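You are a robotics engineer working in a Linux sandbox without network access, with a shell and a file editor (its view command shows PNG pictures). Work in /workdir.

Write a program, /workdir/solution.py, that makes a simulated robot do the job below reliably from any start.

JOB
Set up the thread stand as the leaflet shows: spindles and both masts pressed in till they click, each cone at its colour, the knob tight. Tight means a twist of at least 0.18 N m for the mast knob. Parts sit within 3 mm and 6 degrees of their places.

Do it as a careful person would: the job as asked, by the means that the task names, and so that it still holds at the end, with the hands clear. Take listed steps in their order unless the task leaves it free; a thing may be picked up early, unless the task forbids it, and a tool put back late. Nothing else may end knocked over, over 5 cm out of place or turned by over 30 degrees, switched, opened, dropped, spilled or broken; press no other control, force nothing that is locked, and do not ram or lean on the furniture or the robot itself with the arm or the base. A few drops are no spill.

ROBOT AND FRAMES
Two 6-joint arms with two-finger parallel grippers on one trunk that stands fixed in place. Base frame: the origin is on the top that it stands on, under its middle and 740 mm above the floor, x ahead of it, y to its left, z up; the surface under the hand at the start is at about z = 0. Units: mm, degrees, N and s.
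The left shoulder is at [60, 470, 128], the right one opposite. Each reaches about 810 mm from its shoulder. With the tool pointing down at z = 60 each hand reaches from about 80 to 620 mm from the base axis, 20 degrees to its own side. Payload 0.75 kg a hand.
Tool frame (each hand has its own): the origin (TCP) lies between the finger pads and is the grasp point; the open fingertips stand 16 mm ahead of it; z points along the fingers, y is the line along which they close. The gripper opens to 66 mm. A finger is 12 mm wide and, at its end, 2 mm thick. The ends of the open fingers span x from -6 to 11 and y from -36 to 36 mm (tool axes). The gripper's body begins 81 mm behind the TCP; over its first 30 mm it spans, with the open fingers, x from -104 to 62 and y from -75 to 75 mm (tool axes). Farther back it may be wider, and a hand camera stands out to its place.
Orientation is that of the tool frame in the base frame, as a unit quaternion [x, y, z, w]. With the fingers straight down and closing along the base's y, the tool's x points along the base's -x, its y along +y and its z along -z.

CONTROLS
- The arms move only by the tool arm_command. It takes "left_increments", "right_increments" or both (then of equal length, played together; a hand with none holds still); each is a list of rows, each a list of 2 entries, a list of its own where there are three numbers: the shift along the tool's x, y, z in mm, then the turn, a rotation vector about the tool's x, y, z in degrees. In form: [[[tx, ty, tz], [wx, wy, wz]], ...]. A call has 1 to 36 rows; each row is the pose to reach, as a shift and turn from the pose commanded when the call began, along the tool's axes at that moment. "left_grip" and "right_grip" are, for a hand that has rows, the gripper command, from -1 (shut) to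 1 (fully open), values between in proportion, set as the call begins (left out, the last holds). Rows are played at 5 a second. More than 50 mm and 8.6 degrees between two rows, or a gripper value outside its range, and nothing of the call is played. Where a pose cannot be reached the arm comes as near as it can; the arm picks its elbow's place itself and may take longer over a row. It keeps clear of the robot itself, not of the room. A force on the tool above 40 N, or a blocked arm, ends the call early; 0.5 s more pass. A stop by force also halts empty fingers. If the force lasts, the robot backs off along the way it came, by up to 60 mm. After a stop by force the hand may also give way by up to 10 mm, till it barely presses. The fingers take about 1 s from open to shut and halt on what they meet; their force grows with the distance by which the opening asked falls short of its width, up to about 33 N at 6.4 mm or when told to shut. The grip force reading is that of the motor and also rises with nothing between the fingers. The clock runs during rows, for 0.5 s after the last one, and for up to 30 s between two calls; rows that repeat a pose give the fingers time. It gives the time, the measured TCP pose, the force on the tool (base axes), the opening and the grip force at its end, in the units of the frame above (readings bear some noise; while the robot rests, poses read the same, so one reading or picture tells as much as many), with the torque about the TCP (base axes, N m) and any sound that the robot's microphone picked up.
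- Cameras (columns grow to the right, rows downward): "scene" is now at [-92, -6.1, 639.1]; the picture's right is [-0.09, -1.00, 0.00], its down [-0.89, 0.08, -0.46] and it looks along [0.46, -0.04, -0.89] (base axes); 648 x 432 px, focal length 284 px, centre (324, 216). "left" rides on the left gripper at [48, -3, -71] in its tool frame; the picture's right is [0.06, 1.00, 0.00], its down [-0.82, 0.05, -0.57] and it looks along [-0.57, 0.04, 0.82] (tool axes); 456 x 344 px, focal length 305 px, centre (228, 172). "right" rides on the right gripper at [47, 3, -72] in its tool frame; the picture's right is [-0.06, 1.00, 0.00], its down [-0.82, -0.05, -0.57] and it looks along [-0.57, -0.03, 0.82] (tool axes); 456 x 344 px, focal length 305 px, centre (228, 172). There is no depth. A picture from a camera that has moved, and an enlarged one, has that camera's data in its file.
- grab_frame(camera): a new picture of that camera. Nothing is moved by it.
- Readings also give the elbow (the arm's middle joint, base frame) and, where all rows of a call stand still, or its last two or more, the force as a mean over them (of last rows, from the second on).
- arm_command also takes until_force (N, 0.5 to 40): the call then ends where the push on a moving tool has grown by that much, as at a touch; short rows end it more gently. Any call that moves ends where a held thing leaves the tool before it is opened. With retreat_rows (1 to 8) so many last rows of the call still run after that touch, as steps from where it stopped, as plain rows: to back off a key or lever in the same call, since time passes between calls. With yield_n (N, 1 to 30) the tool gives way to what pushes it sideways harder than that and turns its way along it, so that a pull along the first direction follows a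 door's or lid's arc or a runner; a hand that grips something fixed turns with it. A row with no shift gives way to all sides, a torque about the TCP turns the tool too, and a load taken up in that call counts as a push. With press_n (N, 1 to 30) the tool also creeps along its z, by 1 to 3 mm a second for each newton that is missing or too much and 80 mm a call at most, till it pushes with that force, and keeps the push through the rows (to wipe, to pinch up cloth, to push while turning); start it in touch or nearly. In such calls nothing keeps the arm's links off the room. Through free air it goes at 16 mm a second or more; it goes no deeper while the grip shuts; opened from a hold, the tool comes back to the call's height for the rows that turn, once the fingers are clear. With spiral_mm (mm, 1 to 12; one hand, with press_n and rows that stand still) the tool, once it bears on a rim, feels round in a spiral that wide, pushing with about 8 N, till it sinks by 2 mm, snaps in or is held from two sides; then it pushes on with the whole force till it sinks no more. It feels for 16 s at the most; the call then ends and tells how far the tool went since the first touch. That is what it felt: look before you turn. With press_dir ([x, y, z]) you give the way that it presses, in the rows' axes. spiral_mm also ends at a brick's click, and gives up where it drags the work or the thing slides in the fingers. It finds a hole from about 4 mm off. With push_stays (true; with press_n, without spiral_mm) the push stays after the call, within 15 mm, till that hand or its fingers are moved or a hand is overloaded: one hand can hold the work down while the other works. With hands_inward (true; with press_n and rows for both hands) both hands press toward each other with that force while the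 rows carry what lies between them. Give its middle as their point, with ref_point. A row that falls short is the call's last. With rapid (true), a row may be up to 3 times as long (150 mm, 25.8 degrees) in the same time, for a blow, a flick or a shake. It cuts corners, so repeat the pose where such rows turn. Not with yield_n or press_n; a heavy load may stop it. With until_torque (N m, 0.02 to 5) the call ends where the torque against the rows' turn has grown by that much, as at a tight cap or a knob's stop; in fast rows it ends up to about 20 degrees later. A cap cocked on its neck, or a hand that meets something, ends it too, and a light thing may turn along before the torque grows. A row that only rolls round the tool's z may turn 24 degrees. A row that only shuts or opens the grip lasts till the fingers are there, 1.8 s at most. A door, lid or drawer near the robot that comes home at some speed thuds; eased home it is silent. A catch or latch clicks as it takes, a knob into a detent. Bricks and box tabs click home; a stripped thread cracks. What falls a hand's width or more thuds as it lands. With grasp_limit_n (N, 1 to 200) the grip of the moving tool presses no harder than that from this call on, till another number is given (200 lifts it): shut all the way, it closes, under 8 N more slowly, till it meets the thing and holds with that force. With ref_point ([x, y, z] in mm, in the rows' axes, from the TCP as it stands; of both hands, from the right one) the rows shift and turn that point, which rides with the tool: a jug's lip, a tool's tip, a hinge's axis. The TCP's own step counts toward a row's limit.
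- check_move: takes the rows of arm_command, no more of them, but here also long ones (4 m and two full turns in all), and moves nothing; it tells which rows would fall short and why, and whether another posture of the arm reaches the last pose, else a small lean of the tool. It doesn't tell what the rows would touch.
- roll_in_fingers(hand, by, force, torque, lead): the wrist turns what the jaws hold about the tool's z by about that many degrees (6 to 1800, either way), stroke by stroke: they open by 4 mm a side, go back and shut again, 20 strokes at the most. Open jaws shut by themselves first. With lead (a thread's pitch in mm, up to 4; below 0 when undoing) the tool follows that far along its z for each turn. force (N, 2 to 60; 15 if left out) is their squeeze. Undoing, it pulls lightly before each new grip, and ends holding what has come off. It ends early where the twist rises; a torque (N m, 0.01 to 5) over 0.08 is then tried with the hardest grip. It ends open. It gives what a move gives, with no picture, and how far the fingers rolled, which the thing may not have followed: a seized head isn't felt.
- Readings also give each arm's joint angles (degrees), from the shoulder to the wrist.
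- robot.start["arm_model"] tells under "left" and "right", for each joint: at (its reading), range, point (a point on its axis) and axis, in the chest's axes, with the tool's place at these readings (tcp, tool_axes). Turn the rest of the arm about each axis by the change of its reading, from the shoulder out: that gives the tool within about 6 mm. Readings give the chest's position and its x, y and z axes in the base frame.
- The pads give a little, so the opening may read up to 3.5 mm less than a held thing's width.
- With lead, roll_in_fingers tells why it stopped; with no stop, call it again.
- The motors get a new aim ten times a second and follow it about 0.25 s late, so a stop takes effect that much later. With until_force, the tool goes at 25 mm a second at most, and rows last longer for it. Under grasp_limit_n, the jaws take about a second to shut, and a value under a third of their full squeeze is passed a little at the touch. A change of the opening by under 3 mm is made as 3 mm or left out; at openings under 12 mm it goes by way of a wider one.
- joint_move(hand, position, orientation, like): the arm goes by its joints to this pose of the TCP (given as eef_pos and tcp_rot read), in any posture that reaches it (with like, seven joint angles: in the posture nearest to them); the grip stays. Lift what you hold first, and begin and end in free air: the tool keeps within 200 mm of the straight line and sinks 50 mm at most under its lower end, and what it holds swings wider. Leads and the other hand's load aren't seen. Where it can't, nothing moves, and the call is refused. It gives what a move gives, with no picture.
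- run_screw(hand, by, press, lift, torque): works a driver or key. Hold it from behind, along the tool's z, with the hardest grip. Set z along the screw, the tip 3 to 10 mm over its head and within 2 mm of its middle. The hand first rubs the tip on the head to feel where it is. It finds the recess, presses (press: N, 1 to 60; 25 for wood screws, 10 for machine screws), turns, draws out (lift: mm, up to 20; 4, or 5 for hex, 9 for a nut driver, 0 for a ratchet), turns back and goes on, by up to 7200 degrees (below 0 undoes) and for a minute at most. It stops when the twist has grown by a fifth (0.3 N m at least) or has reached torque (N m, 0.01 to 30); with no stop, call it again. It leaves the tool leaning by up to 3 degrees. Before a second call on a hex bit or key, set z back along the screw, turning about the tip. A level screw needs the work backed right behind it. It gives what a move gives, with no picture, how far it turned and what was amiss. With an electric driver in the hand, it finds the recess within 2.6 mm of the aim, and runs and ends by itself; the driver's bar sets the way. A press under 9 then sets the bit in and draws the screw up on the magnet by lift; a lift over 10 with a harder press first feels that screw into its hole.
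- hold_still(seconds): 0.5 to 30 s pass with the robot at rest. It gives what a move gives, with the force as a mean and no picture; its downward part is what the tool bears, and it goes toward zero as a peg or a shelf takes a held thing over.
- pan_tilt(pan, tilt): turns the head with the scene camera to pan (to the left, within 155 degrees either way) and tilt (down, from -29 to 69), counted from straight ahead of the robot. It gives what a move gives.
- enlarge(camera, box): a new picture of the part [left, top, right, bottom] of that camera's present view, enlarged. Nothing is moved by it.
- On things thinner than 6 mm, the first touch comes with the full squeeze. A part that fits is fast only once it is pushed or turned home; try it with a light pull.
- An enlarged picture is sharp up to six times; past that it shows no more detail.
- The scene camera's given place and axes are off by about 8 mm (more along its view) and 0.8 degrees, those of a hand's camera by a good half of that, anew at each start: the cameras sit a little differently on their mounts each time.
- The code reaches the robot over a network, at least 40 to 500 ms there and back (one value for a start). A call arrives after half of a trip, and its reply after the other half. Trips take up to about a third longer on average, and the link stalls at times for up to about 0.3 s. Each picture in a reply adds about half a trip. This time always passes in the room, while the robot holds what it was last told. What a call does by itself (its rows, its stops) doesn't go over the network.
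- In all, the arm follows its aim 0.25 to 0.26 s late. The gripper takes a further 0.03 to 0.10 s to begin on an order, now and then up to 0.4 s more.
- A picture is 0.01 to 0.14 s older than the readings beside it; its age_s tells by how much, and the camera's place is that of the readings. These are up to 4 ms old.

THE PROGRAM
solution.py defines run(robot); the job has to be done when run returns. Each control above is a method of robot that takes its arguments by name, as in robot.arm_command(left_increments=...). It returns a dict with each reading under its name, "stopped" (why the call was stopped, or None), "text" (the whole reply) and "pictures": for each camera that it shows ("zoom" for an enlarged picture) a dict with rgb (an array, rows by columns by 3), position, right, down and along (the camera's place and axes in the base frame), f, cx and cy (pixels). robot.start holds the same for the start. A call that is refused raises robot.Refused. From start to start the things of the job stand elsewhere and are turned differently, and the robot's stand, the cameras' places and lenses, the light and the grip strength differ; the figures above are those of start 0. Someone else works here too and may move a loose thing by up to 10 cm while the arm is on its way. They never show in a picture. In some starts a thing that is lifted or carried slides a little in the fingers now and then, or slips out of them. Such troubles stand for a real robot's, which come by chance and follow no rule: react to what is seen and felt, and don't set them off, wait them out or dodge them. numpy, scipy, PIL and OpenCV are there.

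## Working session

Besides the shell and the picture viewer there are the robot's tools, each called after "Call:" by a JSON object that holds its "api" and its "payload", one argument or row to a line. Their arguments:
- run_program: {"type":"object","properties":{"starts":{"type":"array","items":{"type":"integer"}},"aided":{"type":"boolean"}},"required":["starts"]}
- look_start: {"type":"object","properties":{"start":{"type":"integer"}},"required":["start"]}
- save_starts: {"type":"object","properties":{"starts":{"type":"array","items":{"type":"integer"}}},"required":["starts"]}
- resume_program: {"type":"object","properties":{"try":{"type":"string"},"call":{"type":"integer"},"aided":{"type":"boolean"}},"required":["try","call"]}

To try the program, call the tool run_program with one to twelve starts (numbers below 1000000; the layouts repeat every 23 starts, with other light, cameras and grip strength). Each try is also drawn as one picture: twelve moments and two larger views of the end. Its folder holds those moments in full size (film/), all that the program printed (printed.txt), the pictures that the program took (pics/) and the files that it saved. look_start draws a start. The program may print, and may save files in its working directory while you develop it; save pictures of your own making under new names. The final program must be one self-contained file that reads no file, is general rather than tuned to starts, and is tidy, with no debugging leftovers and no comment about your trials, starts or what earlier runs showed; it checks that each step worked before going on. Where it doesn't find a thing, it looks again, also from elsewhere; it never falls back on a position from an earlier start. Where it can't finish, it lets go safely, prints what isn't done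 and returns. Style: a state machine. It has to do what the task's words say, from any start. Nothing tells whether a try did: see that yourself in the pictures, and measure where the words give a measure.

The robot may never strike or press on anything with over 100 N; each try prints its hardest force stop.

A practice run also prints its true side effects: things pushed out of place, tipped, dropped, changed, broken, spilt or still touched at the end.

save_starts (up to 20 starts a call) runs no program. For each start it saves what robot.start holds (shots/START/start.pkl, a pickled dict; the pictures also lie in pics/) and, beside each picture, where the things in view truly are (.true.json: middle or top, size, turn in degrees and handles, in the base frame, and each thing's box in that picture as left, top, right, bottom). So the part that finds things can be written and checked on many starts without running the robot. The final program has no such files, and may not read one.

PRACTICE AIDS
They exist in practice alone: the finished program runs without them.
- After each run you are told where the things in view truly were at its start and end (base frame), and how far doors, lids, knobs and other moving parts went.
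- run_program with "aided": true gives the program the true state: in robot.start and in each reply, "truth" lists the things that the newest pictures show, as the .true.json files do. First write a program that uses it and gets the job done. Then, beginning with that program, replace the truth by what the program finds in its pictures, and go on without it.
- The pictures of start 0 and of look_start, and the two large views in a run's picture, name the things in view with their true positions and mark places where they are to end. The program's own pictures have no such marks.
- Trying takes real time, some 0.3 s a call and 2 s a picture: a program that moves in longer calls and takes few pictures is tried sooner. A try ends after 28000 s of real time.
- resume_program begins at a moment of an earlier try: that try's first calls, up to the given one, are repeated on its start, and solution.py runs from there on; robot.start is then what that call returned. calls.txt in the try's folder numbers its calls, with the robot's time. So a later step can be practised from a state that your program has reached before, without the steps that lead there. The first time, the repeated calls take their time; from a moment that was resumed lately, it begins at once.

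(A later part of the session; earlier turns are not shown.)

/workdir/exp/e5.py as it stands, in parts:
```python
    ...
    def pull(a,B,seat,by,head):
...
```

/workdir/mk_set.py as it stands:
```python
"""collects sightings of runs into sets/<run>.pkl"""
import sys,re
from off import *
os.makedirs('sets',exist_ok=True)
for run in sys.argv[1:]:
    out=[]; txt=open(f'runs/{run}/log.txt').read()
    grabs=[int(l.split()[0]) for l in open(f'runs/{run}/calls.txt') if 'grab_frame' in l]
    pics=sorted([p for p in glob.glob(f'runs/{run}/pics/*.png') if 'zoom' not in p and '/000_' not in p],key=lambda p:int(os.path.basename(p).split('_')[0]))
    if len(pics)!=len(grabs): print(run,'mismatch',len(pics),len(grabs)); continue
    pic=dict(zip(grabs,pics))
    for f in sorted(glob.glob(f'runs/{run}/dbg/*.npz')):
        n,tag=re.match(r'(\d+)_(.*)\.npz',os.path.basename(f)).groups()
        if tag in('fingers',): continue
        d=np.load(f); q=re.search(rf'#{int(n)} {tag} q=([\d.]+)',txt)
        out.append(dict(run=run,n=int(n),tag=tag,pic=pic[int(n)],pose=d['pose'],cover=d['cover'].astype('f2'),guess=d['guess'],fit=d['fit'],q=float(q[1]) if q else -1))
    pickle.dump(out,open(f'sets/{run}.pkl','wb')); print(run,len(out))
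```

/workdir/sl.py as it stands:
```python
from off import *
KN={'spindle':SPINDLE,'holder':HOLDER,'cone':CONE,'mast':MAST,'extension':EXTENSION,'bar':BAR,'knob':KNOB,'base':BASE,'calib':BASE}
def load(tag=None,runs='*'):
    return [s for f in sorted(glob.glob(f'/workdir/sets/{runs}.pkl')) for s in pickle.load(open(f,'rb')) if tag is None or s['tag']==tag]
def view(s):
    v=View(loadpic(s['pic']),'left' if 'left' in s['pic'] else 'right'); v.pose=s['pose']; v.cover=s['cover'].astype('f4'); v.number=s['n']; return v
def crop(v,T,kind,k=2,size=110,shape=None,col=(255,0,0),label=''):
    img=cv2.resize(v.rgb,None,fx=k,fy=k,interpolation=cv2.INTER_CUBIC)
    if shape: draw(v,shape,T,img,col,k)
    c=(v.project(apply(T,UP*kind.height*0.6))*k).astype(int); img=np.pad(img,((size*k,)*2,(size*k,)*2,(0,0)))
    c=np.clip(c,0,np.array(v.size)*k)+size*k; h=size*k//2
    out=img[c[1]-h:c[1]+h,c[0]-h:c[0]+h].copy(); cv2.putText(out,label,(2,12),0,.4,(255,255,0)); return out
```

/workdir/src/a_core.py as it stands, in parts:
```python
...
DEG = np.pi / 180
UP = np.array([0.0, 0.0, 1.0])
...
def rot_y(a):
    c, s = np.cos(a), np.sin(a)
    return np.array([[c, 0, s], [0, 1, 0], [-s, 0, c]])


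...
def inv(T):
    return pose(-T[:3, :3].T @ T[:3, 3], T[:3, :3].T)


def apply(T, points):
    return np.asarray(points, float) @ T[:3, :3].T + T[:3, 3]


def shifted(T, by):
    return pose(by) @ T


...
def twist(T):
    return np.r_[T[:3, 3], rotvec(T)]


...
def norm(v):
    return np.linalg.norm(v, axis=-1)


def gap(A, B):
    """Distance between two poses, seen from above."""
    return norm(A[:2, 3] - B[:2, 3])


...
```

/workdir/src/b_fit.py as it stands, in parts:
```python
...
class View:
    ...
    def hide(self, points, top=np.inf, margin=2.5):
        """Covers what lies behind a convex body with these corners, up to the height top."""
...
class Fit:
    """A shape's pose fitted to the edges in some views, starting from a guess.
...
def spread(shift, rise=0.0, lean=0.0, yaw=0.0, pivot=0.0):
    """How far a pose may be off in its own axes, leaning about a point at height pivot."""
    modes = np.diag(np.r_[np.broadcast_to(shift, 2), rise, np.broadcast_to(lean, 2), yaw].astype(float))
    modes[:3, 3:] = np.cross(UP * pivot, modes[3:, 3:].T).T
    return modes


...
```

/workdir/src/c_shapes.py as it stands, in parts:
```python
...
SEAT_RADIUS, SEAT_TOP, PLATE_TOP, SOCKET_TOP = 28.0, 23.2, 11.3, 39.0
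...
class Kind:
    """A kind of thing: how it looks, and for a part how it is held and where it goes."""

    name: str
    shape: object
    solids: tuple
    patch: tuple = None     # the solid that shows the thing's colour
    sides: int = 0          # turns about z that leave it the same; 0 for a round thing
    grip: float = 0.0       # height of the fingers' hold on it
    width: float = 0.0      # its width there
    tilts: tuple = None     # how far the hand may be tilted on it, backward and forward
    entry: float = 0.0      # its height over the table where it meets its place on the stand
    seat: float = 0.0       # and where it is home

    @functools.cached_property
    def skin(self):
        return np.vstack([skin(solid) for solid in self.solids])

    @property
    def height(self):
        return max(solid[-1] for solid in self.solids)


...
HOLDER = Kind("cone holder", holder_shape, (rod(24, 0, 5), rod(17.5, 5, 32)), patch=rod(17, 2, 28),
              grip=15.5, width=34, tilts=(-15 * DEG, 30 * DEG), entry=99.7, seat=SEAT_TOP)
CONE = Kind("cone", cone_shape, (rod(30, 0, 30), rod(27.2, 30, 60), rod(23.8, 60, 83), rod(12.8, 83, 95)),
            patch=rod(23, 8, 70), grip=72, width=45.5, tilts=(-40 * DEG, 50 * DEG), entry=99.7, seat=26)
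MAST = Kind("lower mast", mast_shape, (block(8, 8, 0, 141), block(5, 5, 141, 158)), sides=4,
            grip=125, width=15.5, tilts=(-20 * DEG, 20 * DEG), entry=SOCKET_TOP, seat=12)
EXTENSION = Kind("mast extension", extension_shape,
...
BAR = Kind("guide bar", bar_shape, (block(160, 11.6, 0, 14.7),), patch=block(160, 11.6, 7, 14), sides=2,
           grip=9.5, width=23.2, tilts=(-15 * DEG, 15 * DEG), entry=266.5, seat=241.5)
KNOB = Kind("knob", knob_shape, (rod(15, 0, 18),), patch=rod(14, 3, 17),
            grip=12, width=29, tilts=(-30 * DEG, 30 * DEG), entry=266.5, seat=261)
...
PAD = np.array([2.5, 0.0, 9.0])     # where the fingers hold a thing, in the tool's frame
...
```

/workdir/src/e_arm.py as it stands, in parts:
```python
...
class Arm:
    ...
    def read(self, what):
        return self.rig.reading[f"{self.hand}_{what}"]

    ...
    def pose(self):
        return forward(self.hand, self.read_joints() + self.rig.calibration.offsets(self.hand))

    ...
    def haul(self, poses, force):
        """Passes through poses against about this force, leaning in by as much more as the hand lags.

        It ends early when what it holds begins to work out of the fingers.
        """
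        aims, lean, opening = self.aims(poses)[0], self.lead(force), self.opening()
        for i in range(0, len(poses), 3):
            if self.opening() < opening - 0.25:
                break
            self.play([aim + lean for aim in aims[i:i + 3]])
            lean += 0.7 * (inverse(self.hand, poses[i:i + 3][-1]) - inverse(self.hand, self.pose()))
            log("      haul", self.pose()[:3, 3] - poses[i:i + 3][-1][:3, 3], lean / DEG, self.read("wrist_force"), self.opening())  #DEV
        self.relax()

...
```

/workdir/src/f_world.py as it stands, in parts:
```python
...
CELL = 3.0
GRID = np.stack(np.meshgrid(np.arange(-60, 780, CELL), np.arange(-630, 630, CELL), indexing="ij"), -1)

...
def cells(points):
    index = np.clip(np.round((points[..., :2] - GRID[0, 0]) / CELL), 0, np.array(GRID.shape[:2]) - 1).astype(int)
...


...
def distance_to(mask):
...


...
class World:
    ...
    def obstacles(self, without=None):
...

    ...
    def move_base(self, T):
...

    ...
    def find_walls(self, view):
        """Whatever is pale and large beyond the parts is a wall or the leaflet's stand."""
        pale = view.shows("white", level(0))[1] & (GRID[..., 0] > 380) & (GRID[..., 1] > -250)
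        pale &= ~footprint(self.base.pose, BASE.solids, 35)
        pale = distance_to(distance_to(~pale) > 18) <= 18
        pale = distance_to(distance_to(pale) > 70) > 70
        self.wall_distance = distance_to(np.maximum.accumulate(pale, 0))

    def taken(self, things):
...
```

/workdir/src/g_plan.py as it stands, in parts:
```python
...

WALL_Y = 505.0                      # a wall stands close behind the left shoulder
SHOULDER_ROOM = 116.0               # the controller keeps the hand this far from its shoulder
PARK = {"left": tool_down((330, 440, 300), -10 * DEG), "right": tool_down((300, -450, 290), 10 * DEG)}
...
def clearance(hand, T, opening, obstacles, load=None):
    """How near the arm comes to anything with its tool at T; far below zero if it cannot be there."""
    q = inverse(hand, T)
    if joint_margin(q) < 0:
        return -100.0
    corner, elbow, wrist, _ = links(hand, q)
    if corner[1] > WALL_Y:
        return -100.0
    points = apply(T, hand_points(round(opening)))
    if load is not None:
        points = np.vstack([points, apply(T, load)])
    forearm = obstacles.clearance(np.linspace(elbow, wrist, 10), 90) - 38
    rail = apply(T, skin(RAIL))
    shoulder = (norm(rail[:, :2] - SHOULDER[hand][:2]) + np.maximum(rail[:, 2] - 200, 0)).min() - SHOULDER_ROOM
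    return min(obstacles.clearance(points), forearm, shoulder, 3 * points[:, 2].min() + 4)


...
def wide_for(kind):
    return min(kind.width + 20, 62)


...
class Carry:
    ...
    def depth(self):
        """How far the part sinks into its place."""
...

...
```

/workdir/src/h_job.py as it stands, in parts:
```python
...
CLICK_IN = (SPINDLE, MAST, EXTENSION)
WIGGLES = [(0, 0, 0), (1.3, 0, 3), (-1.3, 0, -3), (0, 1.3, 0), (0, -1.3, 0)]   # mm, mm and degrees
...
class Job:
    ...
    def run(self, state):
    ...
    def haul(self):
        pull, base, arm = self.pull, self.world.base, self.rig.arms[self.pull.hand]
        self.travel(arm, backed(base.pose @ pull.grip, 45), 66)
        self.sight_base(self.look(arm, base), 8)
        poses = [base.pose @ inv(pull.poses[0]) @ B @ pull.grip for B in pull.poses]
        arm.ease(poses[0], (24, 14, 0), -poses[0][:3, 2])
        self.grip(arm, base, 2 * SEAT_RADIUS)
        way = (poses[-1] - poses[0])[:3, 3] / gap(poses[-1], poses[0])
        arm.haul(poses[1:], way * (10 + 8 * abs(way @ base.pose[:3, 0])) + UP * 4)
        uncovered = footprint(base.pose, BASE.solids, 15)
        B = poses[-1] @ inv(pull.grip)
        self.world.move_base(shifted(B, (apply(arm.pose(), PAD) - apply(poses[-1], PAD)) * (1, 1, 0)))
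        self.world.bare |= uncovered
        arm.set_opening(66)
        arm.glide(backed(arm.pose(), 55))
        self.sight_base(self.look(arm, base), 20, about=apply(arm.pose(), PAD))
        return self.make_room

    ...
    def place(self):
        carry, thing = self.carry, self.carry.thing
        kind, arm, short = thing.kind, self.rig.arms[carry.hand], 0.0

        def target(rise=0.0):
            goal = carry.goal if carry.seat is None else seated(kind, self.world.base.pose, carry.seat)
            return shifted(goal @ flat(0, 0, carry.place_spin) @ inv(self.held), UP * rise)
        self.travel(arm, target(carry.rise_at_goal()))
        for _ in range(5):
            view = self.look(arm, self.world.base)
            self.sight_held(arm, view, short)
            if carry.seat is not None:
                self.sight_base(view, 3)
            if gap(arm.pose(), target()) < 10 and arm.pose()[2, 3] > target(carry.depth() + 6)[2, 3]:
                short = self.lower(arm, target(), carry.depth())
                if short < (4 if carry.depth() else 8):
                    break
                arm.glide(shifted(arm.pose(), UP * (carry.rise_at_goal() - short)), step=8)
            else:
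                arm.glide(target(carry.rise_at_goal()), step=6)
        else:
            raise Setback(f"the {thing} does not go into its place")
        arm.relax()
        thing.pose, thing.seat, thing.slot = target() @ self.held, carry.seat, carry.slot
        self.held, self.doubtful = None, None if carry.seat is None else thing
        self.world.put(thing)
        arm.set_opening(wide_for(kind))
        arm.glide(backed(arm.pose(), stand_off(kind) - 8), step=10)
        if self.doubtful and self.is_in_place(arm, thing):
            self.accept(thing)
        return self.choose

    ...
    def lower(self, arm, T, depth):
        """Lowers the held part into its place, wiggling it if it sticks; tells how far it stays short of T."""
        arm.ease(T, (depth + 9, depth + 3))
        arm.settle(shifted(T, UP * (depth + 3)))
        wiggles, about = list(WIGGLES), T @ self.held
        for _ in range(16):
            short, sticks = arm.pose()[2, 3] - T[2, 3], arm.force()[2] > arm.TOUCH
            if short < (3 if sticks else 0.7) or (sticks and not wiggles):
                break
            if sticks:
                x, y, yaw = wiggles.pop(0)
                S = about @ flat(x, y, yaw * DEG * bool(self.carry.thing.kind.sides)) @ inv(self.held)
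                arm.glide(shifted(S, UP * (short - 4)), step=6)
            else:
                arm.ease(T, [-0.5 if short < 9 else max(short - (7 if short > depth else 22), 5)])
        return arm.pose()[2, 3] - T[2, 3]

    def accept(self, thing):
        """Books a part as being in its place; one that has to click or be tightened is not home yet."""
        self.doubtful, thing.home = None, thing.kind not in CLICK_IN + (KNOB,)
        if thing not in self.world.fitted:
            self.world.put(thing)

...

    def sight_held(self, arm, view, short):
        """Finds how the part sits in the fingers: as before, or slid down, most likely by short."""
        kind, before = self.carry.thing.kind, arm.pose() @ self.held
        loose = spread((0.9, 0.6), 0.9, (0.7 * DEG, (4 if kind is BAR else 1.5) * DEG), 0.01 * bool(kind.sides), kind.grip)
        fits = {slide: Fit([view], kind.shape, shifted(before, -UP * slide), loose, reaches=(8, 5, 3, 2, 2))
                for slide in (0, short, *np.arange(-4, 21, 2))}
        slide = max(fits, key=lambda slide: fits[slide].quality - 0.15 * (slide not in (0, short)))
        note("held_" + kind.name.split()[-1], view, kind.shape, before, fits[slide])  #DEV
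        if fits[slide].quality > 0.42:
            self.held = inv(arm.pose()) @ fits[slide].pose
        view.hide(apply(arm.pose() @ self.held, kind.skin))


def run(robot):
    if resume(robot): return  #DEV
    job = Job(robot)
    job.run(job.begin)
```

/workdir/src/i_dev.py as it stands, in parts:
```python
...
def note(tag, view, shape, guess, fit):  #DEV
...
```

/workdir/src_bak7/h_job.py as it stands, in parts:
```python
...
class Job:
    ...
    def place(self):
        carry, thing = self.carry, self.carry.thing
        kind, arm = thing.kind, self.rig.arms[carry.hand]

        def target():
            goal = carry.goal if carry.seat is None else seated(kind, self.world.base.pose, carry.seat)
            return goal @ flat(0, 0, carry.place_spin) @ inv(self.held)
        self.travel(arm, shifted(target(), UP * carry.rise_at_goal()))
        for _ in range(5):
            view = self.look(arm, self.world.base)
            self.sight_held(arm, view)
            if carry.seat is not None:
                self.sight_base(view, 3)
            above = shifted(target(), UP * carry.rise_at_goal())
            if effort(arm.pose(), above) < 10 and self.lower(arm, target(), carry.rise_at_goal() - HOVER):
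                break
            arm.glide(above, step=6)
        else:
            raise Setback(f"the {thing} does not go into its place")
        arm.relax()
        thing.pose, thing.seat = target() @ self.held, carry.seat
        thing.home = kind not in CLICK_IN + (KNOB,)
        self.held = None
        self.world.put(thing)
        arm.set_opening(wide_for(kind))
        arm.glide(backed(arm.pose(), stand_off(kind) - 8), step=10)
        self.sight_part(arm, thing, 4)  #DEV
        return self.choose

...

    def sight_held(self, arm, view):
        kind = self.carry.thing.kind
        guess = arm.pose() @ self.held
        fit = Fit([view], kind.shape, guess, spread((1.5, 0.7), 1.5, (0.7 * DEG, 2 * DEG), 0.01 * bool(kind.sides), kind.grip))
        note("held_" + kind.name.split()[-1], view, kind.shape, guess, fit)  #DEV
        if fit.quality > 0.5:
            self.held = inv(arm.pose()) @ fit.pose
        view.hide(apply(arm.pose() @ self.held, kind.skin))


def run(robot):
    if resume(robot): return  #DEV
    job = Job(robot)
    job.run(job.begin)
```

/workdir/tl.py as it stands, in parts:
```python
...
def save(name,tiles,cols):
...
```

```bash
cd /workdir && python3 mk_set.py $(cd runs; ls -d 032_start[14] 033_*) >/dev/null; cat > t_held.py <<'E'
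import sys,time
from sl import *
def fit_held(view, kind, before):
    pivot = before @ pose(UP * kind.grip)
    loose = spread((0.9, 0.6), 0.9, (0.7 * DEG, (4 if kind is BAR else 1.5) * DEG), 0.01 * bool(kind.sides), kind.grip)
    stayed = Fit([view], kind.shape, before, loose, reaches=(8, 5, 3, 2, 2))
    if stayed.quality > 0.7: return stayed
    most = min(0.3 * kind.height + 3, 24)
    side = min(0.35 * kind.width, 15)
    starts = [before @ pose((x, 0, z)) @ pose(UP * kind.grip, rot_y(x * PITCH * DEG)) @ pose(-UP * kind.grip) for z in np.arange(4, -most, -2.5) for x in np.linspace(-side, side, 2 * int(side / 4) + 1)]
    loose = spread((1.5, 0.6), 1.5, (0.7 * DEG, (4 if kind is BAR else 2) * DEG), 0.01 * bool(kind.sides), kind.grip)
    fits = [Fit([view], kind.shape, T, loose, reaches=(8, 5, 3, 2, 2)) for T in starts]
    slid = max(fits, key=lambda fit: fit.quality)
    return slid if slid.quality > stayed.quality + 0.15 else stayed
PITCH=0.4
rng=np.random.default_rng(0); bad=[]
for tag in sys.argv[1:]:
    kind=KN[tag]; S=[s for s in load('held_'+tag,'03[23]*') if not (s['run']=='033_start9' and s['n']>340) and not (s['run']=='033_start7' and 440<s['n']<500)]; G=pose(UP*kind.grip); res=[]; Q=[]; t=time.time()
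    for s in S:
        v=view(s); f=fit_held(v,kind,s['guess']); d=twist(inv(s['guess']@G)@f.pose@G)/np.r_[1,1,1,DEG,DEG,DEG]; Q.append(f.quality)
        odd=f.quality<.42 or norm(d[:3])>3 or norm(d[3:])>3
        if odd:
            print(tag,s['run'][2:],s['n'],'q %.2f (%.2f)'%(f.quality,s['q']),d.round(1)+0)
            bad.append(crop(v,f.pose,kind,1,300,shape=kind.shape,label=f"{s['run'][2:]} {s['n']} q{f.quality:.2f}"))
        elif len(res)<25:
            side=0.25*kind.width*(kind is CONE); x=rng.uniform(-side,side)+rng.normal()*.7
            P=G@pose((x,0,rng.uniform(.1,.22)*min(kind.height,95)),rot_y((x*.4+rng.normal())*DEG))@inv(G)
            g=fit_held(v,kind,f.pose@P); e=twist(inv(f.pose)@g.pose)
            res.append((norm(e[:2]),abs(e[2]),g.quality))
    res=np.array(res); print(tag,len(S),'q pct',np.percentile(Q,[0,10,50]),'slid: foot err',np.percentile(res[:,0],[50,80,100]),'z',np.percentile(res[:,1],[50,80,100]),'%.1fs'%((time.time()-t)/(len(S)+len(res))))
if bad: save('view/m.png',bad[:24],6)
E
python3 t_held.py spindle holder cone mast extension bar knob
```

```text
spindle 3_start10 271 q 0.77 (0.42) [-4.9 -0.3  3.8  0.5 -1.2  0. ]
spindle 3_start10 284 q 0.73 (0.53) [-0.9 -0.5  3.6 -0.5  0.4  0. ]
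spindle 3_start5 179 q 0.48 (0.20) [-4.5 -0.5  1.3  0.1 -1.6  0. ]
spindle 3_start9 198 q 0.78 (0.63) [-3.1 -0.3  2.9  0.2 -1.4  0. ]
spindle 46 q pct [0.48 0.56 0.7 ] slid: foot err [0.43 1.5  2.98] z [0.9  2.67 4.24] 0.2s
holder 2_start4 372 q 0.84 (0.85) [-0.2  0.1 -5.6 -0.2 -0.1  0. ]
holder 3_start2 229 q 0.94 (0.94) [ 0.4 -1.  -3.4 -0.2 -0.6  0. ]
holder 3_start8 334 q 0.39 (0.39) [-0.3 -0.4  0.  -0.2  0.5  0. ]
holder 3_start9 225 q 0.87 (0.89) [-0.7 -0.5 -4.   0.  -0.3  0. ]
holder 44 q pct [0.39 0.74 0.87] slid: foot err [0.05 0.11 0.83] z [0.13 0.71 1.07] 0.1s
cone 3_start10 416 q 0.95 (0.26) [ 3.3  0.2 -2.6 -0.2  0.9  0. ]
cone 3_start2 315 q 0.30 (0.30) [ 0.5  0.1  0.3  0.1 -0.5  0. ]
cone 3_start5 408 q 0.83 (0.81) [-0.1 -0.6 -8.1  0.   1.4  0. ]
cone 3_start7 413 q 0.75 (0.39) [-10.2   0.6 -17.9  -0.1  -4.8   0. ]
cone 3_start7 431 q 0.73 (0.27) [-10.7   0.6 -19.   -0.3  -5.3   0. ]
cone 3_start9 314 q 0.54 (0.12) [-13.4   0.  -16.3   0.1  -5.8   0. ]
cone 3_start9 334 q 0.56 (0.26) [-13.7   0.1 -16.   -0.2  -5.    0. ]
cone 42 q pct [0.3  0.62 0.78] slid: foot err [0.36 1.34 6.52] z [0.25 0.48 1.87] 0.4s
mast 8 q pct [0.7  0.71 0.83] slid: foot err [0.11 1.01 5.07] z [0.73 1.17 1.86] 0.2s
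extension 2_start1 463 q 0.42 (0.42) [ 0.   0.1 -0.1  0.  -0.2  0. ]
extension 9 q pct [0.42 0.48 0.73] slid: foot err [0.17 0.31 1.77] z [0.49 0.78 0.96] 0.2s
bar 15 q pct [0.45 0.72 0.85] slid: foot err [0.51 1.08 2.2 ] z [2.04 2.61 3.1 ] 0.1s
knob 12 q pct [0.71 0.8  0.87] slid: foot err [0.12 0.27 1.23] z [0.11 0.38 1.68] 0.1s
```

View /workdir/view/m.png

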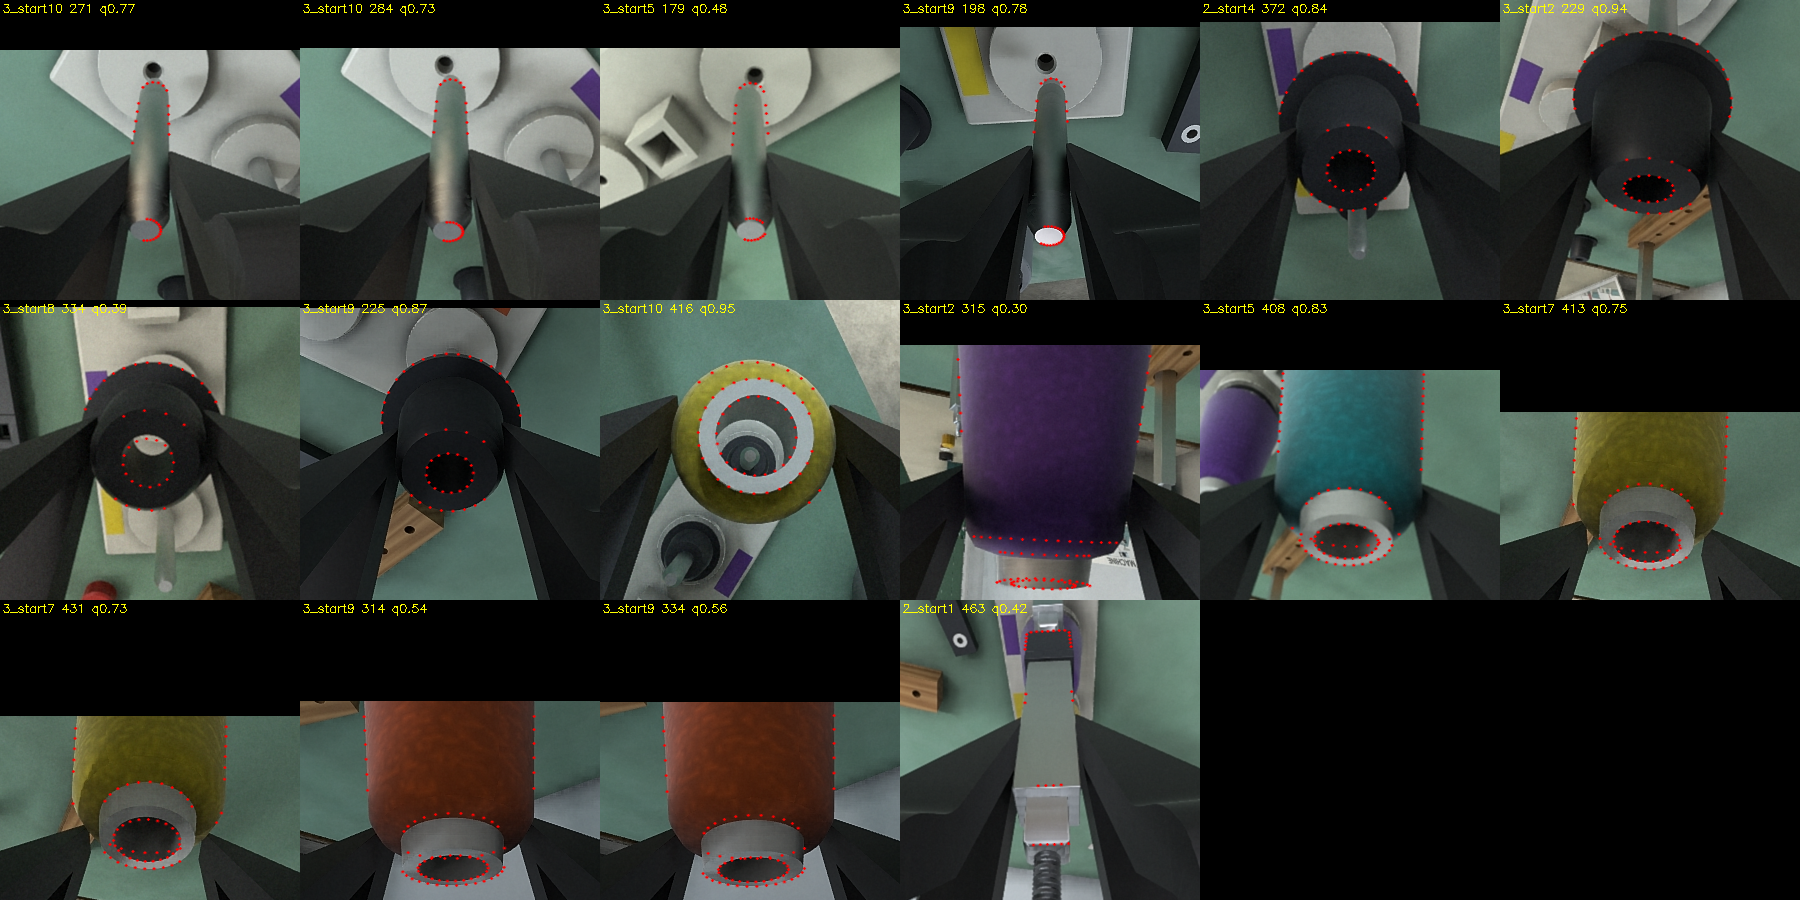

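```bash
cd /workdir && for a in "033_start10 271" "033_start10 284" "033_start5 179" "033_start9 198" "033_start10 416" "033_start2 315"; do set -- $a; echo "--- $a"; grep -B5 -A12 "#$2 held" runs/$1/log.txt | grep -v "opening" | cut -c1-130 | grep -v "^==" | head -14; done
```

```text
--- 033_start10 271
      glide [-0.   -1.03  0.56] [-0.1  0.2 -0.3] z 88.1 [-2.1, -0.8, -0.5]
      held [-0.86 -0.09 -0.77  0.13  0.1   0.38]
      glide [-1.14  1.67  0.16] [ 0.4 -0.2  0.4] z 123.9 [-0.5, -0.3, -1.9]
   #271 held_spindle q=0.42 n=14 d [-1.9 -0.  -2.2  0.1  1.2  0. ] at [  79.7 -165.2   44.8]
   #271 base q=0.90 n=78 d [0.3 0.  0.  0.  0.  0. ] at [202.  -87.9   0. ]
      glide [ 1.1  -1.69 -5.16] [-0.4 -0.1 -0.2] z 108.5 [0.2, -0.3, -0.3]
      glide [ 1.15 -0.76 -0.74] [-0.4 -0.1 -0.2] z 102.5 [0.5, -0.8, 0.2]
      glide [-1.48  0.64 -0.17] [ 0.1 -0.1  0.3] z 102.5 [-0.3, 1.6, -1.6]
      glide [-0.19  0.27 -0.11] [0.  0.3 0.3] z 102.5 [-0.2, 2.6, -1.0]
      glide [-0.04  1.84  2.32] [ 0.3 -0.  -0.3] z 95.4 [0.7, 0.5, 0.9]
      glide [0.14 2.09 5.54] [ 0.9 -0.1  0.3] z 88.5 [0.2, -1.2, 20.2]
      glide [0.32 1.32 4.05] [ 0.8 -0.1  0. ] z 90.0 [-0.8, -0.3, 14.2]
      glide [-0.62  1.12  3.92] [ 0.6 -0.1  0.2] z 90.1 [-1.6, 0.8, 12.5]
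      glide [1.73 0.51 3.89] [ 0.6 -0.2  0.1] z 90.0 [1.1, -0.1, 11.2]
--- 033_start10 284
      glide [-0.62  1.12  3.92] [ 0.6 -0.1  0.2] z 90.1 [-1.6, 0.8, 12.5]
      glide [1.73 0.51 3.89] [ 0.6 -0.2  0.1] z 90.0 [1.1, -0.1, 11.2]
      glide [0.64 0.82 4.06] [ 0.6 -0.1  0.2] z 89.9 [0.8, -6.6, 11.2]
      glide [0.8  3.25 3.95] [ 0.7 -0.3 -0. ] z 90.0 [-0.6, -0.2, 15.5]
      glide [ 0.17  1.22 -0.07] [ 0.1 -0.2 -0.2] z 123.5 [-0.4, 0.1, -2.4]
   #284 held_spindle q=0.53 n=17 d [-0.4 -0.9  2.4 -0.4  0.5  0. ] at [  80.7 -162.8   49.5]
   #284 base q=0.92 n=90 d [-0.3  0.   0.   0.   0.   0.2] at [202.2 -87.7   0. ]
      glide [ 0.24 -1.69 -0.3 ] [-0.1  0.   0.2] z 106.1 [0.5, 0.5, 0.7]
      glide [-0.22 -0.21  0.65] [-0.1  0.1  0.3] z 100.1 [0.3, 0.1, 0.7]
      glide [-0.09  0.22 -0.11] [ 0.2 -0.2 -0.4] z 93.8 [0.2, 0.3, 1.5]
      glide [ 0.64 -0.1  -0.19] [-0.1 -0.1  0.4] z 86.1 [0.3, 0.4, 1.6]
      glide [ 0.24 -0.48  1.88] [-0.1  0.3 -0.2] z 128.1 [-0.6, 0.2, -1.6]
   #292 placed_spindle q=0.85 n=48 d [ 0.4  0.4  0.3  0.2 -0.5 -0. ] at [  81.  -166.3   13. ]
press spindle right
--- 033_start5 179
      glide [1.3  0.27 0.37] [-0.2  0.1 -0.2] z 88.4 [-3.7, -2.2, -0.3]
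      held [-0.63 -1.15 -0.76  0.18  0.42  0.22]
      glide [ 0.7  -1.   -1.62] [-0.3 -0.1 -0.1] z 124.2 [-0.5, 0.2, -2.6]
   #179 held_spindle q=0.20 n=7 d [-0.4 -0.1 -2.5  0.  -0.1  0. ] at [303.9 -40.1  45.6]
   #179 base q=0.88 n=115 d [ 0.9 -0.7  0.   0.   0.   0.1] at [290.6 -98.5   0. ]
      glide [ 0.11 -1.25 -2.56] [-0.1  0.4 -0. ] z 106.3 [0.3, 0.8, 1.3]
      glide [ 0.75 -0.93 -0.83] [-0.2  0.  -0. ] z 100.3 [0.3, 0.9, 0.5]
      glide [-0.35 -0.41 -1.12] [-0.2 -0.  -0. ] z 100.3 [0.7, 0.7, 0.8]
      glide [0.51 0.83 1.58] [-0.  -0.2  0.1] z 92.1 [-0.7, 0.4, 0.1]
      glide [0.91 0.57 3.64] [ 0.4 -0.5  0.1] z 86.3 [-1.0, 2.1, 14.3]
      glide [ 0.52 -0.23  4.07] [ 0.2 -0.4 -0.2] z 85.9 [-0.1, 0.7, 7.5]
      glide [-0.4   0.68  3.91] [ 0.2 -0.4 -0.2] z 86.0 [0.1, 0.6, 11.5]
      glide [ 1.52 -0.17  4.18] [ 0.3 -0.4  0.1] z 85.9 [-3.2, -6.0, 4.2]
      glide [0.51 1.04 3.66] [ 0.4 -0.4 -0.3] z 86.3 [-1.4, -1.8, 9.6]
--- 033_start9 198
      glide [-0.92  0.73 -0.91] [-0.   0.1  0. ] z 89.0 [1.3, 1.3, 1.2]
      held [ 0.86  0.88  1.3   0.04 -0.16 -0.01]
      glide [-0.82  0.09  2.44] [ 0.2 -0.3  0.1] z 122.7 [-0.8, -0.2, -3.5]
   #198 held_spindle q=0.63 n=22 d [-0.5 -0.5  0.2  0.   0.4 -0. ] at [144.2 -92.   44.3]
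   #198 base q=0.98 n=55 d [-0.4 -0.7  0.   0.   0.   0.2] at [ 288.6 -107.1    0. ]
      glide [-0.4  -1.12 -2.41] [-0.5 -0.3  0.1] z 104.1 [0.3, 0.6, 1.0]
      glide [ 0.19  0.06 -0.23] [0.  0.1 0.1] z 98.1 [-1.2, -0.3, 0.3]
      glide [ 0.22 -0.23  0.23] [ 0.1 -0.  -0. ] z 90.8 [1.5, -0.2, 1.1]
      glide [ 0.31 -0.11  2.62] [ 0.2  0.  -0.1] z 84.1 [0.7, -0.9, 10.6]
      glide [-0.34  0.39  2.69] [ 0.3  0.  -0.2] z 129.4 [0.5, 0.1, -2.1]
   #206 placed_spindle q=0.91 n=49 d [ 1.2  0.6  0.2  0.2 -0.3  0. ] at [143.4 -89.7  12.9]
press spindle right
      glide [-0.09 -1.53 -3.79] [-0.5 -0.  -0.1] z 124.7 [0.4, 0.9, 1.5]
--- 033_start10 416
      glide [-0.63  0.42  0.73] [ 0.4 -0.1 -0.2] z 77.3 [4.1, 0.9, -0.8]
      held [-0.48 -1.29 -0.7  -0.1   0.4  -0.11]
      glide [ 1.5   0.38 -1.29] [ 0.  -0.3  0.1] z 98.1 [-0.2, -0.1, -2.8]
   #416 held_cone q=0.26 n=24 d [-0.5  0.3 -0.1  0.1  0.3 -0. ] at [  83.8 -166.2  124.1]
   #416 base q=0.89 n=55 d [0.3 0.1 0.  0.  0.  0.1] at [202.5 -87.6   0. ]
      glide [ 3.66 -0.78  3.  ] [-0.   0.3  0.1] z 186.7 [1.6, -6.0, -0.4]
      glide [ 3.59 -1.1   2.88] [-0.  -0.1  0.2] z 180.7 [1.0, -6.9, 1.0]
      glide [ 3.88 -0.77  3.17] [ 0.1 -0.   0.5] z 176.6 [1.9, -6.5, 0.7]
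      glide [ 2.81 -0.07  0.51] [0.  0.2 0.2] z 172.7 [1.0, -6.8, 0.1]
      glide [ 3.56 -1.25  0.21] [-0.   0.2 -0. ] z 151.2 [0.5, -1.0, 0.8]
      glide [ 0.26 -0.06  0.17] [0.  0.3 0.2] z 129.5 [0.3, -1.8, 0.3]
      glide [-0.66  0.45  1.77] [-0.  -0.3  0.2] z 109.0 [0.8, -0.9, 0.6]
      glide [-1.59 -1.31  4.97] [-0.6  0.1  0.2] z 103.5 [-0.2, 0.6, 3.8]
      glide [-1.82 -1.26  4.91] [-0.8  0.1 -0.3] z 103.5 [-0.9, 0.2, 6.5]
--- 033_start2 315
      glide [-0.78 -0.04 -1.31] [-0.   0.2  0.1] z 79.7 [-0.4, -1.0, 0.8]
      held [ 0.21  1.5   1.37  0.44  0.01 -0.15]
      glide [ 0.52 -0.1   1.04] [-0.1  0.1  0. ] z 98.3 [0.5, 0.1, -3.6]
   #315 held_cone q=0.30 n=25 d [ 1.   0.2  0.3  0.1 -0.5  0. ] at [ 322.4 -187.2  123.7]
      glide [-0.48  0.07  0.28] [ 0.1 -0.2 -0.1] z 187.0 [2.3, -7.7, 0.1]
      glide [-0.33  0.03 -1.52] [ 0.1 -0.2 -0.1] z 181.0 [3.2, -7.1, 0.1]
      glide [-0.38  0.18  1.24] [-0.1 -0.3 -0.1] z 172.5 [3.6, -7.1, -0.1]
      glide [-0.09  0.62 -1.31] [ 0.  -0.   0.2] z 151.7 [0.3, -1.9, 0.0]
      glide [ 0.07 -0.15  3.08] [-0.2 -0.1  0.1] z 128.4 [0.5, -0.9, 0.7]
      glide [-0.31 -0.09 -0.3 ] [-0.  -0.1 -0.4] z 109.5 [-0.1, -0.6, 0.1]
      glide [ 1.23 -0.4   2.91] [-0.3 -0.2  0.2] z 103.8 [0.0, 2.4, 4.0]
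      glide [ 1.2  -0.48  2.77] [-0.4 -0.2  0.1] z 103.8 [2.2, -0.8, 7.6]
      glide [-0.32 -0.17 -1.06] [0.2 0.2 0. ] z 135.4 [2.1, -5.5, -0.5]
   #327 placed_cone q=0.48 n=43 d [-1.3  1.5 -0.4 -0.2 -0.3  0. ] at [ 322.2 -185.4   25.6]
```

```bash
cd /workdir && cp -r src src_bak8 && python3 - <<'E'
def edit(p,*pairs):
    s=open(p).read()
    for a,b in zip(pairs[::2],pairs[1::2]):
        assert s.count(a)==1,(p,a,s.count(a))
        s=s.replace(a,b)
    open(p,'w').write(s)
open('ed.py','w').write('''def edit(p,*pairs):
    p='/workdir/src/'+p; s=open(p).read()
    for a,b in zip(pairs[::2],pairs[1::2]):
        assert s.count(a)==1,(p,a,s.count(a))
        s=s.replace(a,b)
    open(p,'w').write(s)
''')
edit('src/f_world.py',
'np.arange(-630, 630, CELL)','np.arange(-630, 690, CELL)',
'''        """Whatever is pale and large beyond the parts is a wall or the leaflet's stand."""
''','''        """A wall runs along the table's left edge; what is pale and large beyond the parts is the leaflet."""
''',
'''        self.wall_distance = distance_to(np.maximum.accumulate(pale, 0))
''','''        left_edge = np.nonzero(self.bare[(GRID[:, 0, 0] > 100) & (GRID[:, 0, 0] < 600)].sum(0) > 15)[0].max()
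        pale[:, left_edge:] = True
        self.wall_distance = distance_to(np.maximum.accumulate(pale, 0))
''')
edit('src/g_plan.py',
'''WALL_Y = 505.0                      # a wall stands close behind the left shoulder
''','''ELBOW_ROOM = 85.0                   # the upper arm's corner keeps this far from a wall
''',
'    if corner[1] > WALL_Y:','    if obstacles.wall_distance[cells(corner)] < ELBOW_ROOM:',
'return min(kind.width + 20, 62)','return min(kind.width + 20, 64)')
edit('src/c_shapes.py',
'''    seat: float = 0.0       # and where it is home
''','''    seat: float = 0.0       # and where it is home
    drop: float = 4.0       # it may be let go this far above its seat
''',
'entry=99.7, seat=SEAT_TOP)','entry=99.7, seat=SEAT_TOP, drop=20)',
'grip=72, width=45.5, tilts=(-40 * DEG, 50 * DEG), entry=99.7, seat=26)','grip=66, width=47, tilts=(-40 * DEG, 50 * DEG), entry=99.7, seat=26, drop=22)',
'entry=SOCKET_TOP, seat=12)','entry=SOCKET_TOP, seat=12, drop=10)',
'entry=266.5, seat=241.5)','entry=266.5, seat=241.5, drop=5.5)')
edit('src/e_arm.py','opening - 0.25','opening - 0.5')
edit('src/h_job.py',
'''        B = poses[-1] @ inv(pull.grip)
        self.world.move_base(shifted(B, (apply(arm.pose(), PAD) - apply(poses[-1], PAD)) * (1, 1, 0)))
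''','''        reached = min(poses, key=lambda T: gap(T, arm.pose()))
        self.world.move_base(shifted(reached @ inv(pull.grip), (apply(arm.pose(), PAD) - apply(reached, PAD)) * (1, 1, 0)))
''',
'''        kind, arm, short = thing.kind, self.rig.arms[carry.hand], 0.0
''','''        kind, arm, clicks = thing.kind, self.rig.arms[carry.hand], self.rig.clicks
''',
'''            self.sight_held(arm, view, short)
''','''            self.sight_held(arm, view)
''',
'''                if short < (4 if carry.depth() else 8):
''','''                if short < (kind.drop if carry.depth() else 10):
''',
'''        self.held, self.doubtful = None, None if carry.seat is None else thing
''','''        thing.home = carry.seat is not None and self.rig.clicks > clicks
        self.held, self.doubtful = None, None if carry.seat is None else thing
''',
'''            if short < (3 if sticks else 0.7) or (sticks and not wiggles):
''','''            if short < (kind.drop - 1 if sticks else 0.7) or (sticks and not wiggles):
''',
'''        wiggles, about = list(WIGGLES), T @ self.held
''','''        kind, wiggles, about = self.carry.thing.kind, list(WIGGLES), T @ self.held
''',
'bool(self.carry.thing.kind.sides)) @ inv(self.held)','bool(kind.sides)) @ inv(self.held)',
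'''        self.doubtful, thing.home = None, thing.kind not in CLICK_IN + (KNOB,)
''','''        self.doubtful, thing.home = None, thing.home or thing.kind not in CLICK_IN + (KNOB,)
''')
s=open('src/h_job.py').read()
a=s.index('    def sight_held('); b=s.index('\n\ndef run(robot)')
s=s[:a]+'''    def sight_held(self, arm, view):
        """Finds how the part sits in the fingers: as before, or slid along them."""
        kind, before = self.carry.thing.kind, arm.pose() @ self.held

        def fit_from(x, z, slack):
            guess = before @ pose((x, 0, z + kind.grip), rot_y(0.4 * DEG * x)) @ pose(-UP * kind.grip)
            pitch = 4 * DEG if kind is BAR else (0.8 + 0.8 * slack) * DEG
            loose = spread((slack, 0.6), slack, (0.7 * DEG, pitch), 0.01 * bool(kind.sides), kind.grip)
            return Fit([view], kind.shape, guess, loose, reaches=(8, 5, 3, 2, 2))
        fit = fit_from(0, 0, 0.9)
        if fit.quality < 0.7:
            across, down = min(0.35 * kind.width, 15), min(0.3 * kind.height + 3, 24)
            slides = itertools.product(np.linspace(-across, across, 2 * int(across / 4) + 1), np.arange(6.5, -down, -2.5))
            slid = max((fit_from(x, z, 1.5) for x, z in slides), key=lambda fit: fit.quality)
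            fit = slid if slid.quality > fit.quality + 0.15 else fit
        note("held_" + kind.name.split()[-1], view, kind.shape, before, fit)  #DEV
        if fit.quality > 0.42:
            self.held = inv(arm.pose()) @ fit.pose
        view.hide(apply(arm.pose() @ self.held, kind.skin))
'''+s[b:]
open('src/h_job.py','w').write(s)
E
grep -n "WALL_Y\|elbow_room" src/[a-z]_*.py; cat t_sim.py | head -70
```

```text
src/g_plan.py:288:                + max(elbow_room(thing.kind) + 15 - distance_from_row(stand.pose, T), 0) / 8)
src/g_plan.py:322:def elbow_room(kind):
src/g_plan.py:420:        if min(nearest[1:]) < min(15, nearest[0] - 2) or distance_from_row(self.end, thing.pose) < elbow_room(thing.kind):
from t_plan import *
import traceback
def sim(s,verbose=False):
    w=load(s);at=dict(PARK);out=[];t0=time.time();worst=0
    def go(hand,T,opening,obs,load=None):
        other='left' if hand=='right' else 'right'
        if at[other] is not PARK[other]: find_route(other,at[other],PARK[other],50,w.obstacles());at[other]=PARK[other]
        r=find_route(hand,at[hand],T,opening,obs,load);n=length([at[hand]]+r);at[hand]=T
        if n>1500: out.append(f'[long {n:.0f}]')
    def do(c):
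        th=c.thing;k=th.kind;G=th.pose@holding(k,c.pick_spin,c.tilt)
        go(c.hand,backed(G,stand_off(k)),wide_for(k),w.obstacles())
        at[c.hand]=shifted(G,UP*c.rise_at_pick());H=holding(k,0,c.tilt);D=c.goal@holding(k,c.place_spin,c.tilt)
        go(c.hand,shifted(D,UP*c.rise_at_goal()),k.width,w.obstacles(th),apply(inv(H),k.skin))
        at[c.hand]=backed(D,stand_off(k)-8)
        if th.slot: w.slots.remove(th.slot);th.slot=None
        else: w.loose.remove(th)
        th.pose=c.goal;th.seat=c.seat;(w.loose if c.seat is None else w.fitted).append(th)
        if c.seat is None or c.cost>2.5 or k in (CONE,KNOB): out.append(f"{'>' if c.seat is None else ''}{k.name.split()[-1][:3]}{c.hand[0].upper()}{c.tilt/DEG:.0f}"+(f'({c.cost:.1f})' if c.cost>2.5 else ''))
        if c.seat is not None and k in CLICK_IN:
            h,T=plan_press(apply(th.pose,UP*k.height),w.obstacles(th),c.hand);go(h,shifted(T,UP*14),0,w.obstacles())
            if h!='right' or T[2,2]>-.999: out.append(f'p{h[0]}{np.arccos(-T[2,2])/DEG:.0f}')
    try:
        m=plan_move(w)
        for th in m.in_the_way: do(plan_set_aside(w,th,m.end,m.swept()))
        for p in m.pulls:
            go(p.hand,backed(p.poses[0]@p.grip,45),66,w.obstacles());old=footprint(w.base.pose,BASE.solids,15);w.move_base(p.poses[-1]);at[p.hand]=backed(p.poses[-1]@p.grip,30);w.bare|=old;out.append('pull'+p.hand[0])
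        n=0
        while (k:=due(w)) and n<23:
            n+=1;things=[t for t in w.racked()+w.loose if t.kind is k]
            if not things: out.append('missing '+k.name);break
            c=plan_fitting(w,things);w.bare|=footprint(c.thing.pose,c.thing.kind.solids,10);do(c)
    except Setback as e: out.append('FAIL '+str(e))
    except Exception: traceback.print_exc()
    print(s,'%.0fs'%(time.time()-t0),*out,flush=True);return w
if __name__=='__main__':
    for s in map(int,sys.argv[1:]): sim(s)
```

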